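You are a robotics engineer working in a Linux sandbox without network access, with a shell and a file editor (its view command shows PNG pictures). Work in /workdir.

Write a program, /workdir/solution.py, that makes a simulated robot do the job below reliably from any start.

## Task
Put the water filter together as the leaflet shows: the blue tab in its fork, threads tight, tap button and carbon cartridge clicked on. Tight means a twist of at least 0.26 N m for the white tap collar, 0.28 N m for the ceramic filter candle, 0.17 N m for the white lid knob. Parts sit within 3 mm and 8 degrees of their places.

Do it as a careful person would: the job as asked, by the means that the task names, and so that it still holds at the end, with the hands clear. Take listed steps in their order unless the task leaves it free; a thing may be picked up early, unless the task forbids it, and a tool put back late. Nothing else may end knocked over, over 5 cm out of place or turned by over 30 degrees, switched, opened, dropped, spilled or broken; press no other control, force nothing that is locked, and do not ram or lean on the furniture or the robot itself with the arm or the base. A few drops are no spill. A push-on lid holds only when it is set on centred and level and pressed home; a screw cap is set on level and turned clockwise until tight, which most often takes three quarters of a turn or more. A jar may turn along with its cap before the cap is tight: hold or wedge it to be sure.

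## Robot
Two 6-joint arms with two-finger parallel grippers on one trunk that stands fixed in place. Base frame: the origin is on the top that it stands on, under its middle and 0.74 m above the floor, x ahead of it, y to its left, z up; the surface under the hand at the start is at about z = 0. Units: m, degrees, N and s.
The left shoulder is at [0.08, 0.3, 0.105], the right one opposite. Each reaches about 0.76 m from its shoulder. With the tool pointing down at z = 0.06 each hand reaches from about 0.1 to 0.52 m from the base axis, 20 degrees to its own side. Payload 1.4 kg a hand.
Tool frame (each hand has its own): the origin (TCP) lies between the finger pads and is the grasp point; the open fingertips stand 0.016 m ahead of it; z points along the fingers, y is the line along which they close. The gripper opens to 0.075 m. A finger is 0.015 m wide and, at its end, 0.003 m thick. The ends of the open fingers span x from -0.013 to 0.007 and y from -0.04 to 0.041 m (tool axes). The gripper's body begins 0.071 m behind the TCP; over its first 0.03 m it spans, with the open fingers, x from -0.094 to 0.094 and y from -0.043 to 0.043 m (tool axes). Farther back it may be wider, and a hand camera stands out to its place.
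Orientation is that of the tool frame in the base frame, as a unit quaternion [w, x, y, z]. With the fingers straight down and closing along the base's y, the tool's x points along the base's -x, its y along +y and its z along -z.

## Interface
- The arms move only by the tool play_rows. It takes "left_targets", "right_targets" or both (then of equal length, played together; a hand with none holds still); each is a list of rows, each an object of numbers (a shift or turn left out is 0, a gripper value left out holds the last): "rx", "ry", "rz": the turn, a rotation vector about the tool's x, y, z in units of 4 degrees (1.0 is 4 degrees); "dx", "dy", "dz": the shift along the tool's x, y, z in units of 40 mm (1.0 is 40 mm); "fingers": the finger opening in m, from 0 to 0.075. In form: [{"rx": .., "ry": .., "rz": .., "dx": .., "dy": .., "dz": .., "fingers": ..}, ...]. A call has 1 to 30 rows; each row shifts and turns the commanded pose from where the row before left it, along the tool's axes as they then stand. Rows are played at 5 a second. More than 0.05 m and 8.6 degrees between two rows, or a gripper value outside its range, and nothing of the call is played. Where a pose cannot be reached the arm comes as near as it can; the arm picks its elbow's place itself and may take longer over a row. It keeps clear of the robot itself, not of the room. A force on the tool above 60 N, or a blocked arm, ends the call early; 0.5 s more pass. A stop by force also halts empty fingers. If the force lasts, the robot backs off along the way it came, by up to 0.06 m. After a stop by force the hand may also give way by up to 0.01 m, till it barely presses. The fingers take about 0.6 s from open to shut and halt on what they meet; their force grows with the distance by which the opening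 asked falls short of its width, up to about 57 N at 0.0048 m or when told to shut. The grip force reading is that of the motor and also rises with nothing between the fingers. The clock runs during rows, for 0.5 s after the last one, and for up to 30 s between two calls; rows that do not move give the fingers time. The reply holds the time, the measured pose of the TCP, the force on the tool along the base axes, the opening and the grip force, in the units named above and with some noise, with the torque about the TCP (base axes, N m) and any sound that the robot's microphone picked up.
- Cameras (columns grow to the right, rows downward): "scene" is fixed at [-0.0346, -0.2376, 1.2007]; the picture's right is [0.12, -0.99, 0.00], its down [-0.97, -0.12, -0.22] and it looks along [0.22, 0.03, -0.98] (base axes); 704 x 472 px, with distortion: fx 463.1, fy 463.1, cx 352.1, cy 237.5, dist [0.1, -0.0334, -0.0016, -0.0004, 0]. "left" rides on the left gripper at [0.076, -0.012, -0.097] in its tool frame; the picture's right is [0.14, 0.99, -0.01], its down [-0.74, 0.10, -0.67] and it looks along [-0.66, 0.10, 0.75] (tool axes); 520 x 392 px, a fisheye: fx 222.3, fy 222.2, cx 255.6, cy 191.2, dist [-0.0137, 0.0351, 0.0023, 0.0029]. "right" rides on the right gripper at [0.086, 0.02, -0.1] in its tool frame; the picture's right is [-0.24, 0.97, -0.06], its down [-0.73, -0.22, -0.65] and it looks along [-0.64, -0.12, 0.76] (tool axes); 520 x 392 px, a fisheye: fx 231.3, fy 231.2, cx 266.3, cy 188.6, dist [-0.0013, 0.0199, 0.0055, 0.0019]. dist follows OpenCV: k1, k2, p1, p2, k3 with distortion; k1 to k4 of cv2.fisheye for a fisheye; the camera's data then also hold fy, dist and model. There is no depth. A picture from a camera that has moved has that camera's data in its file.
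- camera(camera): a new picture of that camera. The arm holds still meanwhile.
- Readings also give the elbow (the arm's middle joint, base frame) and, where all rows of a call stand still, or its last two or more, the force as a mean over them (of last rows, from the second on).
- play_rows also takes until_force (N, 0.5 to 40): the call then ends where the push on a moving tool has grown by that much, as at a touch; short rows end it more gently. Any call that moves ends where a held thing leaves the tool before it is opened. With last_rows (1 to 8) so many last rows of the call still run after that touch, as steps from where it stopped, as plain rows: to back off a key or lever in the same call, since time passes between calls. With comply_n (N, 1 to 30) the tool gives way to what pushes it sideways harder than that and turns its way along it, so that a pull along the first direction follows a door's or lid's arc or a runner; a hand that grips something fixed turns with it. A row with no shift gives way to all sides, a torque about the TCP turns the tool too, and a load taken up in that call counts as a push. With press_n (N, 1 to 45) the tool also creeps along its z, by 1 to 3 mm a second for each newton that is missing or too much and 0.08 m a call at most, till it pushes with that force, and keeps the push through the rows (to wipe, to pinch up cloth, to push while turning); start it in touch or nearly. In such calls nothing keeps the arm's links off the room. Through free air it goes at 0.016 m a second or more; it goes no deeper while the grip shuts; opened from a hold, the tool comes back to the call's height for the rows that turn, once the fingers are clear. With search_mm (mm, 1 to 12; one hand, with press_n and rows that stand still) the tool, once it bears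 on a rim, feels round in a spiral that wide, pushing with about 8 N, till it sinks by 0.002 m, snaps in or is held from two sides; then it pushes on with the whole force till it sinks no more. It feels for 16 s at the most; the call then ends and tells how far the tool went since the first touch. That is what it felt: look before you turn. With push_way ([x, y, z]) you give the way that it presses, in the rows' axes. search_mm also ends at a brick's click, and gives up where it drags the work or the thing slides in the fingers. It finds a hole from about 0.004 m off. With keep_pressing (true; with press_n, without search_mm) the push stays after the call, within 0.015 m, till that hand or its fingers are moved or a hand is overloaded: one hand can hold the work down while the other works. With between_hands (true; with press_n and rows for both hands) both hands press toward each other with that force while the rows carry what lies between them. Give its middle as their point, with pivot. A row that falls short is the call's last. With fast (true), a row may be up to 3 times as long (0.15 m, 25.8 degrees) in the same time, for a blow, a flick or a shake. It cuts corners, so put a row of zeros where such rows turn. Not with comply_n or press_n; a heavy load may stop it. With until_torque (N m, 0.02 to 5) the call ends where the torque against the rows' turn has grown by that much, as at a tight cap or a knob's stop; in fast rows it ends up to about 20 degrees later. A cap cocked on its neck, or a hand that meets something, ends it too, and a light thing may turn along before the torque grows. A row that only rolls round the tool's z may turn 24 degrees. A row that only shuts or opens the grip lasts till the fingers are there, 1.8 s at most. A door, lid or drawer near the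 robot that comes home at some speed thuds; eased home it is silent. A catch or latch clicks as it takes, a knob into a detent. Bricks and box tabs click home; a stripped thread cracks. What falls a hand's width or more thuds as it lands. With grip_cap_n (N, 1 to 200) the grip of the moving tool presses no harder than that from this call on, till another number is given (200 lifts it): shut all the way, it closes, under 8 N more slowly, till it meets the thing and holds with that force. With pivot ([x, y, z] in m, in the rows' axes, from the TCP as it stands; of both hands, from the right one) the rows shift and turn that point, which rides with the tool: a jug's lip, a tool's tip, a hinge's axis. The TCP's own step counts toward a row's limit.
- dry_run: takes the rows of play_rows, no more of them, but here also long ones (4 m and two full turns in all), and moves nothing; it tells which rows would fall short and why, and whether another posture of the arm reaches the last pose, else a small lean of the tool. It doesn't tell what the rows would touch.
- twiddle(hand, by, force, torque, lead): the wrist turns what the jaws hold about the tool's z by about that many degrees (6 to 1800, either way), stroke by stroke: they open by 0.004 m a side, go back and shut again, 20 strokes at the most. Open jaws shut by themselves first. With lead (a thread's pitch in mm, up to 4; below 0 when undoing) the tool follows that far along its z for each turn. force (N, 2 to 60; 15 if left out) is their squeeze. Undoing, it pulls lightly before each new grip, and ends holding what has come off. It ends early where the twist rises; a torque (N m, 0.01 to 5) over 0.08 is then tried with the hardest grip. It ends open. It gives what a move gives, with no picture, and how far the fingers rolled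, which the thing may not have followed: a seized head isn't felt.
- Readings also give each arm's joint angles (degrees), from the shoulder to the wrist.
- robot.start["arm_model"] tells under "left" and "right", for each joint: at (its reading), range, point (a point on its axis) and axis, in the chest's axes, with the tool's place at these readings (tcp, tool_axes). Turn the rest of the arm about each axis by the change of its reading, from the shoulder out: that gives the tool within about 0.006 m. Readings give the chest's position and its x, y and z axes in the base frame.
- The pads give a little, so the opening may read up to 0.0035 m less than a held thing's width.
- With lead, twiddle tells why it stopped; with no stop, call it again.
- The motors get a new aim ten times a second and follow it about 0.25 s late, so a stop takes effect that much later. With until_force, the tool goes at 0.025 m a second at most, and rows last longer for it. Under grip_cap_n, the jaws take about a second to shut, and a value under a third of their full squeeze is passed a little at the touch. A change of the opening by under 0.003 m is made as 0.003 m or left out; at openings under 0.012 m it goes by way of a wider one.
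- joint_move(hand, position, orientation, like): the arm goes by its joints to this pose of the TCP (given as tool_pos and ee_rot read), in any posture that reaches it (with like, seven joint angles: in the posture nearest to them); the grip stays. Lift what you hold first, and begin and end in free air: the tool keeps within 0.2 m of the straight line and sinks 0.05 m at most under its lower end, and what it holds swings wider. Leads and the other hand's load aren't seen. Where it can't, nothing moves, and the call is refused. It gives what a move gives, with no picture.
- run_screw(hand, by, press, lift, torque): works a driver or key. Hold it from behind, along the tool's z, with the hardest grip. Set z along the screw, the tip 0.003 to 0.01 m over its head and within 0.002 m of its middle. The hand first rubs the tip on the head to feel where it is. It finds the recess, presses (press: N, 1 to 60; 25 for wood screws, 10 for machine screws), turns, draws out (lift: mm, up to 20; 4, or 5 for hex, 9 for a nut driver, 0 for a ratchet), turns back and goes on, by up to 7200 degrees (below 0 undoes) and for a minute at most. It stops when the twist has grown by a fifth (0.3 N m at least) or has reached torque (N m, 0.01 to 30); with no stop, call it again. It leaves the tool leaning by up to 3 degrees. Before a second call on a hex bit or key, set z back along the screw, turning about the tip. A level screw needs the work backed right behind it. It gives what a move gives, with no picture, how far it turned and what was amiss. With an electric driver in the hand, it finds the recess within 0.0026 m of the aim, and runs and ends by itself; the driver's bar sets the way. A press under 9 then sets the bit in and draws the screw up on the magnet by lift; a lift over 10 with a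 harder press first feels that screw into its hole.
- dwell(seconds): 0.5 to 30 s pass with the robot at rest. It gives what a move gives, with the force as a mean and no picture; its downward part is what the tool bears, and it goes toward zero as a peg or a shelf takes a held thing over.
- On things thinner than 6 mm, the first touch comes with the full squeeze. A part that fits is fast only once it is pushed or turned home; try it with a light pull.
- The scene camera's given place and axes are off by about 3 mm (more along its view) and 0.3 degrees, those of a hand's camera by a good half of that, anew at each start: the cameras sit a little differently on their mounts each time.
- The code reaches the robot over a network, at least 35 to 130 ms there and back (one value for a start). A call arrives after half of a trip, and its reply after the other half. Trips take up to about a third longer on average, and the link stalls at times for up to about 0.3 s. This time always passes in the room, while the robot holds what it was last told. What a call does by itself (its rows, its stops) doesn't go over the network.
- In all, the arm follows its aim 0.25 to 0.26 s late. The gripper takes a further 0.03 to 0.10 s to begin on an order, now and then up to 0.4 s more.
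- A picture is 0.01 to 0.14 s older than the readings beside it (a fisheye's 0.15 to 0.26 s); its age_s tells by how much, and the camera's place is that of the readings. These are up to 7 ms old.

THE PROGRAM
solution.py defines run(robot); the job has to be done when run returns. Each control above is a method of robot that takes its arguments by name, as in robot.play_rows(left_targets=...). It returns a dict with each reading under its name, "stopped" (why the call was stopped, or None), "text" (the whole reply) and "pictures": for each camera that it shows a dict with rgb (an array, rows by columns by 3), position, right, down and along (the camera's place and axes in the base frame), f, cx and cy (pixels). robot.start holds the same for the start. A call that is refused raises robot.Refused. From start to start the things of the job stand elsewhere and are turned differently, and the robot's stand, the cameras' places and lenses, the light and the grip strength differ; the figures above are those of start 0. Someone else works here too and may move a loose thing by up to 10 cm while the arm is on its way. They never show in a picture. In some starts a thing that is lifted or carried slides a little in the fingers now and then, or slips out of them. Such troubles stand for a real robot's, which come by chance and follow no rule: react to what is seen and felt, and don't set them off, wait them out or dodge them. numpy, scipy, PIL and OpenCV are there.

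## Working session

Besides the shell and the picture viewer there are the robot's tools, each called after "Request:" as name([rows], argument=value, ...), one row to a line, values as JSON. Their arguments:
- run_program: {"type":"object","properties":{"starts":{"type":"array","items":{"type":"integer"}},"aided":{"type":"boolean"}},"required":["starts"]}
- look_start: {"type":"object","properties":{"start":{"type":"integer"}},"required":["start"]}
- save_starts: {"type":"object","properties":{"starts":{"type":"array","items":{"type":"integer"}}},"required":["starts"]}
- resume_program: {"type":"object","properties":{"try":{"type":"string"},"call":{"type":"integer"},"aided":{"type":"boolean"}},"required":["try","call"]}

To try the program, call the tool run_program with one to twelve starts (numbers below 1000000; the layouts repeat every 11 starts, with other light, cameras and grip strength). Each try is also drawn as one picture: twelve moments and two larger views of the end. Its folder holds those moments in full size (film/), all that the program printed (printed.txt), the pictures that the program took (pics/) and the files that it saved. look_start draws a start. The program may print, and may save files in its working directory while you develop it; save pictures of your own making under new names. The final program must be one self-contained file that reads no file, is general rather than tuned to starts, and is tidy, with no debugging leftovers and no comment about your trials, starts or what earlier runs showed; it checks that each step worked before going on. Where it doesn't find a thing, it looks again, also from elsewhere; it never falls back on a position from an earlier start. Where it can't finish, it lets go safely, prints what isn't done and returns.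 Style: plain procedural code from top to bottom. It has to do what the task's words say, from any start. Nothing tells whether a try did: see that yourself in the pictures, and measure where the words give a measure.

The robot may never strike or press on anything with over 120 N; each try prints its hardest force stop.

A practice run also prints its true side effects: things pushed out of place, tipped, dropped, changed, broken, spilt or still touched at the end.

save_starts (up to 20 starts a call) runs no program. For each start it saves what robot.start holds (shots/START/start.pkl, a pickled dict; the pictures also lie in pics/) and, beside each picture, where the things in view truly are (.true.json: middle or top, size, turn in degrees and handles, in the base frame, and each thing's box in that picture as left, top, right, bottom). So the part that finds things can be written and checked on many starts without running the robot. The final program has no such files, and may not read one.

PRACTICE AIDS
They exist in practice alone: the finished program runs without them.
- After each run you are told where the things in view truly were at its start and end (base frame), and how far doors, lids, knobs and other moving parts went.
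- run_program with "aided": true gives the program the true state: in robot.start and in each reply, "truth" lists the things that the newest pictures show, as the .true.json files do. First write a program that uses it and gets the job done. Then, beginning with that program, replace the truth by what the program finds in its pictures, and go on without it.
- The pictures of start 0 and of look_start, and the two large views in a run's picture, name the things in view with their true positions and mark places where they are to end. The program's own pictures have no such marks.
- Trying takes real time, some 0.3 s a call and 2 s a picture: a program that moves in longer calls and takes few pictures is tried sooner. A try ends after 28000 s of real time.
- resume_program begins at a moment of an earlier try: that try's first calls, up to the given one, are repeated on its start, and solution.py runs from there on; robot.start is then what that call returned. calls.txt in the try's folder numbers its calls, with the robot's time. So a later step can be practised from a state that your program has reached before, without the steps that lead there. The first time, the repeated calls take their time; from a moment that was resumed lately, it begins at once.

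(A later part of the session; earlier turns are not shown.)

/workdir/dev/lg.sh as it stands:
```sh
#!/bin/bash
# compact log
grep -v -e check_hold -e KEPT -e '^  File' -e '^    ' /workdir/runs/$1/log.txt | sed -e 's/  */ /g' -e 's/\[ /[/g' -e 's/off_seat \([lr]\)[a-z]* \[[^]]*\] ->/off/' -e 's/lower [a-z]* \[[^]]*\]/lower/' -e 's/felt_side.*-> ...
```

Request:
run_program(starts=[18,20,21,45], aided=true)

```text
start 18: the program ran to its end; ended at 644 s after 339 calls; force stops 1, the hardest at 60 N; side effects: filter carbon is still touched; filter base is still touched; picture: runs/069_start18/film.png
truly, at the start (base frame, m): filter base middle [0.366, 0.205, 0.061], turned -110.0 degrees; red tap seal middle [0.138, 0.043, 0.0], turned -23.0 degrees; tap spindle middle [0.492, 0.26, 0.028], turned 59.0 degrees; mineral stone cartridge middle [0.135, 0.426, 0.017], turned -68.0 degrees; candle deck middle [0.456, -0.036, 0.02], turned -99.0 degrees; black rubber washer middle [0.228, 0.446, 0.0], turned 98.0 degrees; blue mesh sleeve middle [0.394, 0.592, 0.032], turned 59.0 degrees; black rubber washer middle [0.457, -0.215, 0.0], turned 81.0 degrees; blue mesh sleeve middle [0.267, -0.164, 0.032], turned -127.0 degrees; black rubber washer middle [0.336, 0.021, 0.0], turned -161.0 degrees; blue mesh sleeve middle [0.189, -0.253, 0.032], turned -16.0 degrees; clear upper tank middle [0.491, 0.39, 0.055], turned -95.0 degrees; blue filter lid middle [0.689, 0.572, 0.021], turned -67.0 degrees; white tap collar middle [0.308, 0.3, 0.008], turned -58.0 degrees; blue tap button middle [0.167, 0.339, 0.007], turned 124.0 degrees; black carbon cartridge middle [0.259, 0.62, 0.012], turned -8.0 degrees
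truly, at the end (base frame, m): filter base middle [0.388, 0.199, 0.061], turned -110.0 degrees; mineral stone cartridge middle [0.406, 0.2, 0.07], turned -97.0 degrees; candle deck middle [0.456, -0.036, 0.02], turned -99.0 degrees; black rubber washer middle [0.228, 0.446, 0.0], turned 98.0 degrees; blue mesh sleeve middle [0.394, 0.592, 0.032], turned 59.0 degrees; black rubber washer middle [0.457, -0.215, 0.0], turned 81.0 degrees; blue mesh sleeve middle [0.267, -0.164, 0.032], turned -127.0 degrees; black rubber washer middle [0.336, 0.021, 0.0], turned -161.0 degrees; blue mesh sleeve middle [0.189, -0.253, 0.032], turned -16.0 degrees; clear upper tank middle [0.491, 0.39, 0.055], turned -95.0 degrees; blue filter lid middle [0.689, 0.572, 0.021], turned -67.0 degrees; black carbon cartridge middle [0.455, 0.185, 0.09], turned -87.0 degrees; ceramic filter candle middle [0.248, -0.053, 0.016], turned -7.0 degrees; ceramic filter candle middle [0.179, 0.224, 0.016], turned 74.0 degrees; ceramic filter candle middle [0.174, -0.127, 0.016], turned -156.0 degrees; white lid knob middle [0.268, 0.526, 0.012], turned 59.0 degrees
Trouble('no free way for the left arm')

start 20: the program ran to its end; ended at 2663 s after 1414 calls; force stops 0; side effects: none; picture: runs/069_start20/film.png
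truly, at the start (base frame, m): filter base middle [0.312, 0.231, 0.054], turned -95.0 degrees; red tap seal middle [0.505, 0.275, -0.005], turned 63.0 degrees; tap spindle middle [0.514, 0.3, 0.021], turned -86.0 degrees; mineral stone cartridge middle [0.254, 0.499, 0.011], turned 105.0 degrees; candle deck middle [0.44, -0.009, 0.014], turned -83.0 degrees; black rubber washer middle [0.133, 0.077, -0.005], turned 144.0 degrees; blue mesh sleeve middle [0.001, 0.432, 0.026], turned 17.0 degrees; black rubber washer middle [0.089, -0.144, -0.005], turned -133.0 degrees; blue mesh sleeve middle [0.267, -0.111, 0.026], turned 35.0 degrees; black rubber washer middle [0.154, -0.041, -0.005], turned 17.0 degrees; blue mesh sleeve middle [0.575, -0.154, 0.026], turned -46.0 degrees; clear upper tank middle [0.413, 0.429, 0.048], turned -100.0 degrees; blue filter lid middle [0.515, 0.69, 0.015], turned -47.0 degrees; white tap collar middle [0.18, 0.519, 0.002], turned 179.0 degrees; blue tap button middle [0.263, 0.378, 0.001], turned -179.0 degrees; black carbon cartridge middle [0.158, 0.627, 0.006], turned -75.0 degrees
truly, at the end (base frame, m): filter base middle [0.313, 0.233, 0.054], turned -96.0 degrees; mineral stone cartridge middle [0.159, 0.037, 0.011], turned -16.0 degrees; candle deck middle [0.337, 0.226, 0.123], turned -97.0 degrees; blue mesh sleeve middle [0.299, 0.221, 0.154], turned -151.0 degrees; blue mesh sleeve middle [0.344, 0.281, 0.154], turned 70.0 degrees; clear upper tank middle [0.339, 0.239, 0.17], turned -120.0 degrees; blue filter lid middle [0.339, 0.239, 0.242], turned -111.0 degrees; blue tap button middle [0.219, 0.251, 0.102], turned 154.0 degrees; black carbon cartridge middle [0.158, 0.627, 0.006], turned -75.0 degrees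; white lid knob middle [0.339, 0.239, 0.267], turned -126.0 degrees; white switch module middle [0.24, -0.413, 0.01], turned -119.0 degrees; spindle block middle [0.186, 0.387, 0.002], turned -99.0 degrees; white switch module middle [0.297, -0.342, 0.01], turned -90.0 degrees; red switch module middle [0.375, -0.393, 0.01], turned -102.0 degrees; white switch module middle [0.183, -0.329, 0.01], turned -85.0 degrees; narrow cover plate middle [0.443, -0.641, 0.009], turned -86.0 degrees

start 21: the program ran to its end; ended at 2415 s after 1244 calls; force stops 0; side effects: none; picture: runs/069_start21/film.png
truly, at the start (base frame, m): filter base middle [0.336, 0.236, 0.058], turned -80.0 degrees; red tap seal middle [0.481, 0.26, -0.001], turned -37.0 degrees; tap spindle middle [0.328, -0.095, 0.025], turned 177.0 degrees; mineral stone cartridge middle [0.345, 0.61, 0.016], turned 162.0 degrees; candle deck middle [0.482, 0.0, 0.018], turned -86.0 degrees; black rubber washer middle [0.043, 0.608, -0.001], turned 9.0 degrees; blue mesh sleeve middle [0.146, 0.378, 0.029], turned -166.0 degrees; black rubber washer middle [0.145, -0.049, -0.001], turned -22.0 degrees; blue mesh sleeve middle [0.154, 0.009, 0.029], turned -14.0 degrees; black rubber washer middle [0.263, 0.123, -0.001], turned -101.0 degrees; blue mesh sleeve middle [0.143, 0.485, 0.029], turned 6.0 degrees; clear upper tank middle [0.445, 0.497, 0.052], turned -75.0 degrees; blue filter lid middle [0.607, 0.69, 0.019], turned -10.0 degrees; white tap collar middle [0.278, 0.482, 0.006], turned 30.0 degrees; blue tap button middle [0.229, 0.779, 0.005], turned 9.0 degrees; black carbon cartridge middle [0.483, 0.358, 0.011], turned 175.0 degrees
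truly, at the end (base frame, m): filter base middle [0.354, 0.227, 0.058], turned -80.0 degrees; candle deck middle [0.379, 0.227, 0.125], turned -80.0 degrees; blue mesh sleeve middle [0.345, 0.211, 0.155], turned 93.0 degrees; black rubber washer middle [0.145, -0.049, -0.001], turned -22.0 degrees; blue mesh sleeve middle [0.371, 0.28, 0.155], turned -20.0 degrees; clear upper tank middle [0.378, 0.239, 0.17], turned -114.0 degrees; blue filter lid middle [0.379, 0.238, 0.241], turned -59.0 degrees; white tap collar middle [0.261, 0.217, 0.081], turned -110.0 degrees; blue tap button middle [0.262, 0.218, 0.104], turned -108.0 degrees; black carbon cartridge middle [0.483, 0.358, 0.011], turned 175.0 degrees; white lid knob middle [0.379, 0.238, 0.266], turned -94.0 degrees; spindle block middle [0.211, 0.486, 0.017], turned 90.0 degrees; white switch module middle [0.209, -0.345, 0.013], turned -139.0 degrees; white switch module middle [0.376, -0.337, 0.013], turned -55.0 degrees; red switch module middle [0.43, -0.381, 0.013], turned -107.0 degrees; narrow cover plate middle [0.476, -0.612, 0.014], turned -86.0 degrees

start 45: the program ran to its end; ended at 2170 s after 1135 calls; force stops 0; side effects: none; picture: runs/069_start45/film.png
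truly, at the start (base frame, m): filter base middle [0.375, -0.085, 0.055], turned -92.0 degrees; red tap seal middle [0.402, -0.522, -0.007], turned -153.0 degrees; mineral stone cartridge middle [0.315, 0.079, 0.011], turned -59.0 degrees; candle deck middle [0.494, 0.333, 0.013], turned -74.0 degrees; black rubber washer middle [0.318, -0.426, -0.007], turned -156.0 degrees; blue mesh sleeve middle [0.539, 0.001, 0.025], turned -160.0 degrees; black rubber washer middle [0.121, 0.121, -0.007], turned 76.0 degrees; blue mesh sleeve middle [0.228, -0.465, 0.025], turned 158.0 degrees; black rubber washer middle [0.189, -0.243, -0.007], turned 2.0 degrees; blue mesh sleeve middle [0.496, -0.498, 0.025], turned 3.0 degrees; clear upper tank middle [0.477, 0.133, 0.049], turned -70.0 degrees; blue filter lid middle [0.481, -0.332, 0.014], turned -141.0 degrees; white tap collar middle [0.118, 0.215, 0.001], turned 51.0 degrees; blue tap button middle [0.26, 0.262, 0.0], turned -105.0 degrees; black carbon cartridge middle [0.263, 0.35, 0.005], turned 139.0 degrees; ceramic filter candle middle [0.154, -0.406, 0.009], turned -76.0 degrees
truly, at the end (base frame, m): filter base middle [0.372, -0.085, 0.055], turned -93.0 degrees; red tap seal middle [0.274, -0.073, 0.067], turned -93.0 degrees; mineral stone cartridge middle [0.397, -0.079, 0.057], turned -101.0 degrees; candle deck middle [0.398, -0.091, 0.126], turned -94.0 degrees; blue mesh sleeve middle [0.359, -0.099, 0.158], turned 147.0 degrees; blue mesh sleeve middle [0.402, -0.034, 0.158], turned -111.0 degrees; blue mesh sleeve middle [0.437, -0.104, 0.158], turned 29.0 degrees; clear upper tank middle [0.399, -0.078, 0.175], turned -76.0 degrees; blue filter lid middle [0.399, -0.079, 0.249], turned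 -136.0 degrees; white tap collar middle [0.274, -0.073, 0.079], turned -49.0 degrees; blue tap button middle [0.274, -0.074, 0.104], turned -178.0 degrees; black carbon cartridge middle [0.397, -0.079, 0.083], turned 56.0 degrees; ceramic filter candle middle [0.358, -0.099, 0.175], turned -44.0 degrees; ceramic filter candle middle [0.402, -0.034, 0.175], turned -15.0 degrees; ceramic filter candle middle [0.436, -0.104, 0.175], turned -31.0 degrees; white lid knob middle [0.399, -0.079, 0.275], turned -104.0 degrees
```

```bash
cd /workdir; cat dev/tr.sh dev/st.sh; dev/tr.sh 069_start18 069_start20 069_start21 069_start45
```

```text
#!/bin/bash
# troubles only
for r in "$@"; do echo "## $r"; grep -E '^[a-z]+: |FAILED|END|^real|Error|left the tool' /workdir/runs/$r/log.txt | sed -e 's/  */ /g' | cut -c1-130; done
#!/bin/bash
# compact log of one step: run step width
/workdir/dev/lg.sh $1 ${3:-150} | awk -v s="=== STEP $2 " 'index($0,"=== STEP"){p=index($0,s)} p'
## 069_start18
carbon: the carbon slid past its place
carbon: no free way for the left arm
carbon: no free way for the left arm
[338|640] FAILED carbon Trouble('the carbon could not be fitted')
real 1295 cpu 201 {'play_rows': [144, 356, 389], 'camera': [88, 69, 0], 'dry_run': [6, 5, 0], 'play_rows+press': [43, 278, 101], '
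## 069_start20
mineral: the mineral does not go into its place
mineral: the mineral does not go into its place
mineral: the mineral does not go into its place
[645|1124] FAILED mineral Trouble('the mineral could not be fitted')
[1413|2659] END failed ['mineral']
real 6538 cpu 481 {'play_rows': [456, 1802, 1303], 'camera': [337, 263, 0], 'dry_run': [23, 15, 0], 'play_rows+press': [262, 2502,
## 069_start21
mineral: the mineral does not go into its place
[417|787] >> heard: thud | stopped in row 7 (left hand): the held thing left the tool; the commanded pose is now the measured one 
mineral: the mineral slipped out of the fingers
mineral: the mineral lay where no hand could grip it
[438|838] FAILED mineral Trouble('the mineral could not be fitted')
washer: the washer is not where it was seen
washer: the washer is not where it was seen
washer: the washer is not where it was seen
[680|1279] FAILED washer Trouble('the washer could not be fitted')
[861|1638] >> stopped in row 3 (left hand): the held thing left the tool; the commanded pose is now the measured one
[1243|2410] END failed ['mineral', 'washer']
real 5178 cpu 410 {'play_rows': [463, 1411, 1342], 'camera': [313, 242, 0], 'dry_run': [20, 19, 0], 'play_rows+press': [207, 1894,
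## 069_start45
washer: the washer does not show in the fingers
candle: the candle is not where it was seen
[897|1704] >> stopped in row 5 (right hand): the held thing left the tool; the commanded pose is now the measured one
lid: the lid slipped out of the fingers
lid: the filter's base is not where it was seen
[1134|2165] END failed []
real 4952 cpu 419 {'play_rows': [451, 1374, 1273], 'camera': [297, 213, 0], 'dry_run': [25, 17, 0], 'play_rows+press': [167, 1864,
```

```bash
cd /workdir && dev/st.sh 069_start20 4 140 | head -60
```

```text
[385|682] === STEP 4 ('mineral', 0)
[385|682] next_carry mineral [335.7 236.1 39.6] -> (mineral[254. 498. -5.] plan(left w0 t8 50>90 sFalse m34) None)
[387|687] examine view mineral[254. 499. -5.] [254.5 498.7 -5.1] 5 -> fit(0.78 v0.1 l0)
[388|687] barred left [254.8 499.1 40.7] -> False
[388|687] go_above mineral[254. 499. -5.] plan(left w0 t8 50>90 sFalse m34) -> True
[391|694] grip left mineral 0 -> None F[0.6 0.8 3.4] T[-0.08, -0.11, 0.02] o23.7 z40.9
[394|700] off [1.4 0.1 20.8 -0.1 -0.5 -0. ]
[396|702] off [-1.1 0.3 11.9 0.5 -0. -0.1]
[398|705] off [-1. 0.8 7.5 -0.2 -0.1 0.5]
[400|708] off [0.5 0.4 10.3 0. 0.2 0. ]
[402|712] lower -> 4.1 F[-0.6 0.4 2.9] T[0.04, -0.02, 0.01] o23.7 z89.4
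[402|712] side [0.6 -0.1]
[403|712] off [0.3 0.4 4.4 0. -0.3 -0.1]
[406|719] lower -> 4.4 F[-0.2 0.3 3.4] T[-0.02, -0.04, -0.04] o23.7 z89.8
[406|719] side [0.4 -0. ]
[407|719] off [-1. -0.2 4.6 0. 0.2 -0.3]
[410|726] lower -> 4.5 F[1.1 0.1 3.8] T[-0.06, -0.05, -0.02] o23.7 z89.8
[410|726] side [0.2 -0.3]
[411|726] off [0.5 -0.9 4.4 0. -0. -0.3]
[414|732] lower -> 4.6 F[1. -0.3 3.5] T[-0.02, -0.02, 0.02] o23.7 z90.0
[414|732] side [0.3 -0. ]
[415|732] off [0.8 0.5 5. -0.1 -0.5 -0.3]
[418|739] lower -> 4.6 F[1.4 -1.2 4.3] T[0.21, 0.0, 0.03] o23.7 z90.0
[418|739] side [-0.2 0.7]
[419|739] off [-0.1 0.7 4.9 -0.4 -0.4 -0. ]
[422|746] lower -> 5.2 F[1.2 -0. 3.6] T[-0.05, -0.02, 0.02] o23.7 z90.5
[422|746] side [-0.1 -0.3]
[423|746] off [-1.1 -0.7 5.2 0.1 -0.3 -0.3]
[426|752] lower -> 4.7 F[0.2 0.9 3.3] T[-0.02, 0.01, 0.0] o23.7 z89.9
[426|752] side [0.2 -0.2]
[427|752] off [0. -1.1 4.9 0.4 -0.3 -0.4]
[430|759] lower -> 4.6 F[1.5 -0.8 3.2] T[0.06, -0.03, -0.02] o23.7 z89.9
[430|759] side [-0.2 0.5]
[431|759] off [-0. 0.5 4.9 -0.2 -0.1 -0.3]
[434|766] lower -> 4.2 F[-0.3 0.1 3.4] T[0.01, -0.05, 0.02] o23.7 z89.5
[434|766] side [0.4 0.1]
[435|766] off [0.8 -0.3 4.4 0.1 0.2 -0.5]
[438|772] lower -> 4.8 F[0.3 -0.7 3.3] T[0.03, 0.0, -0.03] o23.7 z90.1
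[438|772] side [-0.1 0.1]
[439|772] off [0.6 0.5 4.9 -0.6 -0.3 -0.2]
[442|779] lower -> 4.9 F[2. -0.8 3.8] T[0.05, -0.03, -0.02] o23.7 z90.2
[442|779] side [-0.2 0.1]
[443|779] off [-0.3 0.6 4.9 -0.3 -1. -0.2]
[446|785] lower -> 4.6 F[1.2 -1.6 3.3] T[-0.02, 0.01, 0.01] o23.7 z89.9
[446|785] side [-0.3 0.1]
[447|785] off [0.1 0.4 4.8 -0.5 -0.2 -0.3]
[450|792] lower -> 4.1 F[1. -0.5 3.2] T[-0.05, -0.03, 0.01] o23.7 z89.4
[450|792] side [0.1 -0.2]
[451|792] off [0.3 -0.5 4.3 -0.2 -0.1 -0.3]
[454|799] lower -> 4.8 F[2. 0.2 3.2] T[-0.03, 0.01, 0.02] o23.7 z90.2
[454|799] side [-0.2 -0.3]
[455|799] off [-0.1 -1.6 5.1 0.3 -0.1 -0.3]
[458|806] lower -> 5.0 F[0.8 -1.3 3.3] T[0.03, -0.07, 0.04] o23.7 z90.4
[458|806] side [0.4 0.1]
[459|806] off [0.3 0.6 5. -0.6 -0.3 -0.1]
[462|812] lower -> 7.7 F[0.8 -0.8 3.3] T[0.1, -0.08, -0.01] o23.7 z93.0
[462|812] side [0.1 0.6]
[463|812] off [-0.4 4.9 8.2 -0.1 0.1 -0.2]
mineral: the mineral does not go into its place
[470|826] survey -> view missing []
```

```bash
cd /workdir && sed -n 1,75p src/i_plan.py
```

```text
# ---------------------------------------------------------------- choosing an arm and a grasp

def part(seat, rim, caught, height, depth, width, tilts, squeeze, aside=0.0):
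    """seat: its height in the filter; rim: the height that it has to clear on its way down; caught: it has gone
    in when it is this near its seat. The fingers pinch it at this height, depth beyond the tool's point, where it
    has this width, with this squeeze, so far aside of its axis; tilts: the hand's least, best and greatest tilt."""
    return SimpleNamespace(seat=seat, rim=rim, caught=caught, height=height, depth=depth, width=width, squeeze=squeeze,
                           tilts=np.arange(tilts[0], tilts[2] + 1.0, 4), tilt=tilts[1], aside=aside, flat=height < 5)


PARTS = {
    "seal": part(71.5, 88.7, 17, 4.3, 13, 29.8, (4, 20, 40), 8),
    "spindle": part(53.2, 88.7, 28, 52, 10.5, 9.6, (0, 20, 52), 25),
    "collar": part(77.8, 113.4, 16.3, 11, 10, 31.6, (0, 20, 40), 40),
    "button": part(104, 113.4, 7, 8, 10, 26.8, (0, 20, 40), 40),
    "mineral": part(46.5, 51.3, 2.7, 36, 11, 24.8, (-8, 10, 32), 30),
    "carbon": part(76.6, 85.8, 11.5, 18, 7, 53.6, (-8, 10, 32), 40),
    "deck": part(112.9, 127.5, 2.5, 33, 6, 16.8, (12, 30, 60), 57),
    "washer": part(132.2, 152, 11, 4.3, 13, 33.6, (8, 25, 44), 7),
    "candle": part(138, 154.2, 13, 55, 4, 37.4, (58, 64, 86), 40),
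    "candle's top": part(138, 231, 0, 90, 8, 28.4, (20, 45, 68), 57),
    "sleeve": part(131.3, 231, 70, 55, 6, 45.8, (32, 45, 68), 8),
    "base's wall": part(0, 119.6, 0, 110, 7, 1.8, (8, 40, 76), 30, 82.9),
    "tank": part(125.2, 231, 2.7, 107, 7, 2.1, (36, 55, 72), 57, 82.3),
    "lid": part(234.7, 241.6, 2.7, 29, 10, 23, (24, 40, 60), 57),
    "knob": part(269.8, 281.2, 11, 21, 8, 34.6, (28, 45, 60), 40),
}
TURNS = np.arange(-180.0, 180.0, 10.0)
ROLLS = np.array([0.0, -12, 12, -24, 24])  # the turns of a grasp round a part that lies
HOVER = 36.0  # the hand looks at a thing from this far above its grasp


def grasp_of(kind, pose, turn, tilt, way=0):
    """The tool pose for this grasp; a stack of them for an array of turns.
    way: how the hand is turned against a part that does not stand; 180 takes the other side of a wall."""
    spec = PARTS[kind]
    height = spec.height + np.clip(tilt - 48, 0, 7) * (kind in ("deck", "lid"))  # keeps the camera off the table
    pinch = pose @ shift(z=height) @ spin("x", 0 if spec.aside else way) @ spin("z", turn)
    pinch = pinch @ shift(y=-spec.aside if way else spec.aside) @ grow(1 / size_of(pose))
    toward_corner = -2 if kind == "spindle" else 0.35 * spec.depth * np.clip(tilt / (45 if spec.flat else 15), -1, 1)
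    hand = pinch @ spin("y", -tilt) @ DOWN @ shift(-toward_corner, 0, -spec.depth)
    hand[..., :3, 3] -= lies(pose) * np.abs(turn)[..., None] * (16 - spec.depth) / 38 * hand[..., :3, 2]
    return hand


def open_width(kind, way=0):
    return min(PARTS[kind].width * cell.size + (30 if way % 180 else 16), 75.0)


def merits(arm, tools, lifts, opening, around):
    """How good each tool pose is, reached from so far above; -inf where it does not do."""
    joints = np.array([joints_for(arm, shift(z=lift) @ tools) for lift in lifts])
    margin = joint_margin(joints).min(0)
    able, gap = margin > 2, np.full(margin.shape, ROOM)
    for level in joints:
        if able.any():
            gap[able] = np.minimum(gap[able], clearance(arm, level[able], opening, around))
            able &= gap > 1.5
    merit = np.minimum(gap, 12) + 0.6 * np.minimum(margin, 14) - 0.025 * norm(joints[0, ..., 4:] - (90, 0))
    for posture, within, cost in arm.shunned:
        merit -= np.where(np.abs(joints[0] - posture).max(-1) < within, cost, 0)
    return np.where(able, merit, -np.inf)


def stroke_merits(merit):
    """For each turn (last axis), how good the clockwise stroke that begins there is, and how far it can go."""
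    following = np.minimum.accumulate([np.roll(merit, k, -1) for k in range(13)])
    worth = np.moveaxis(np.minimum(following, 3 * following - 26), 0, -1)[..., 3:] + 1.2 * np.arange(3, 13) - 12
    return worth.max(-1), 10.0 * (worth.argmax(-1) + 3)


def grasps(thing, pose, lifts, tilts, ways, turns):
    """The merits of the grasps of the thing at this pose, by arm, way, tilt and turn."""
```

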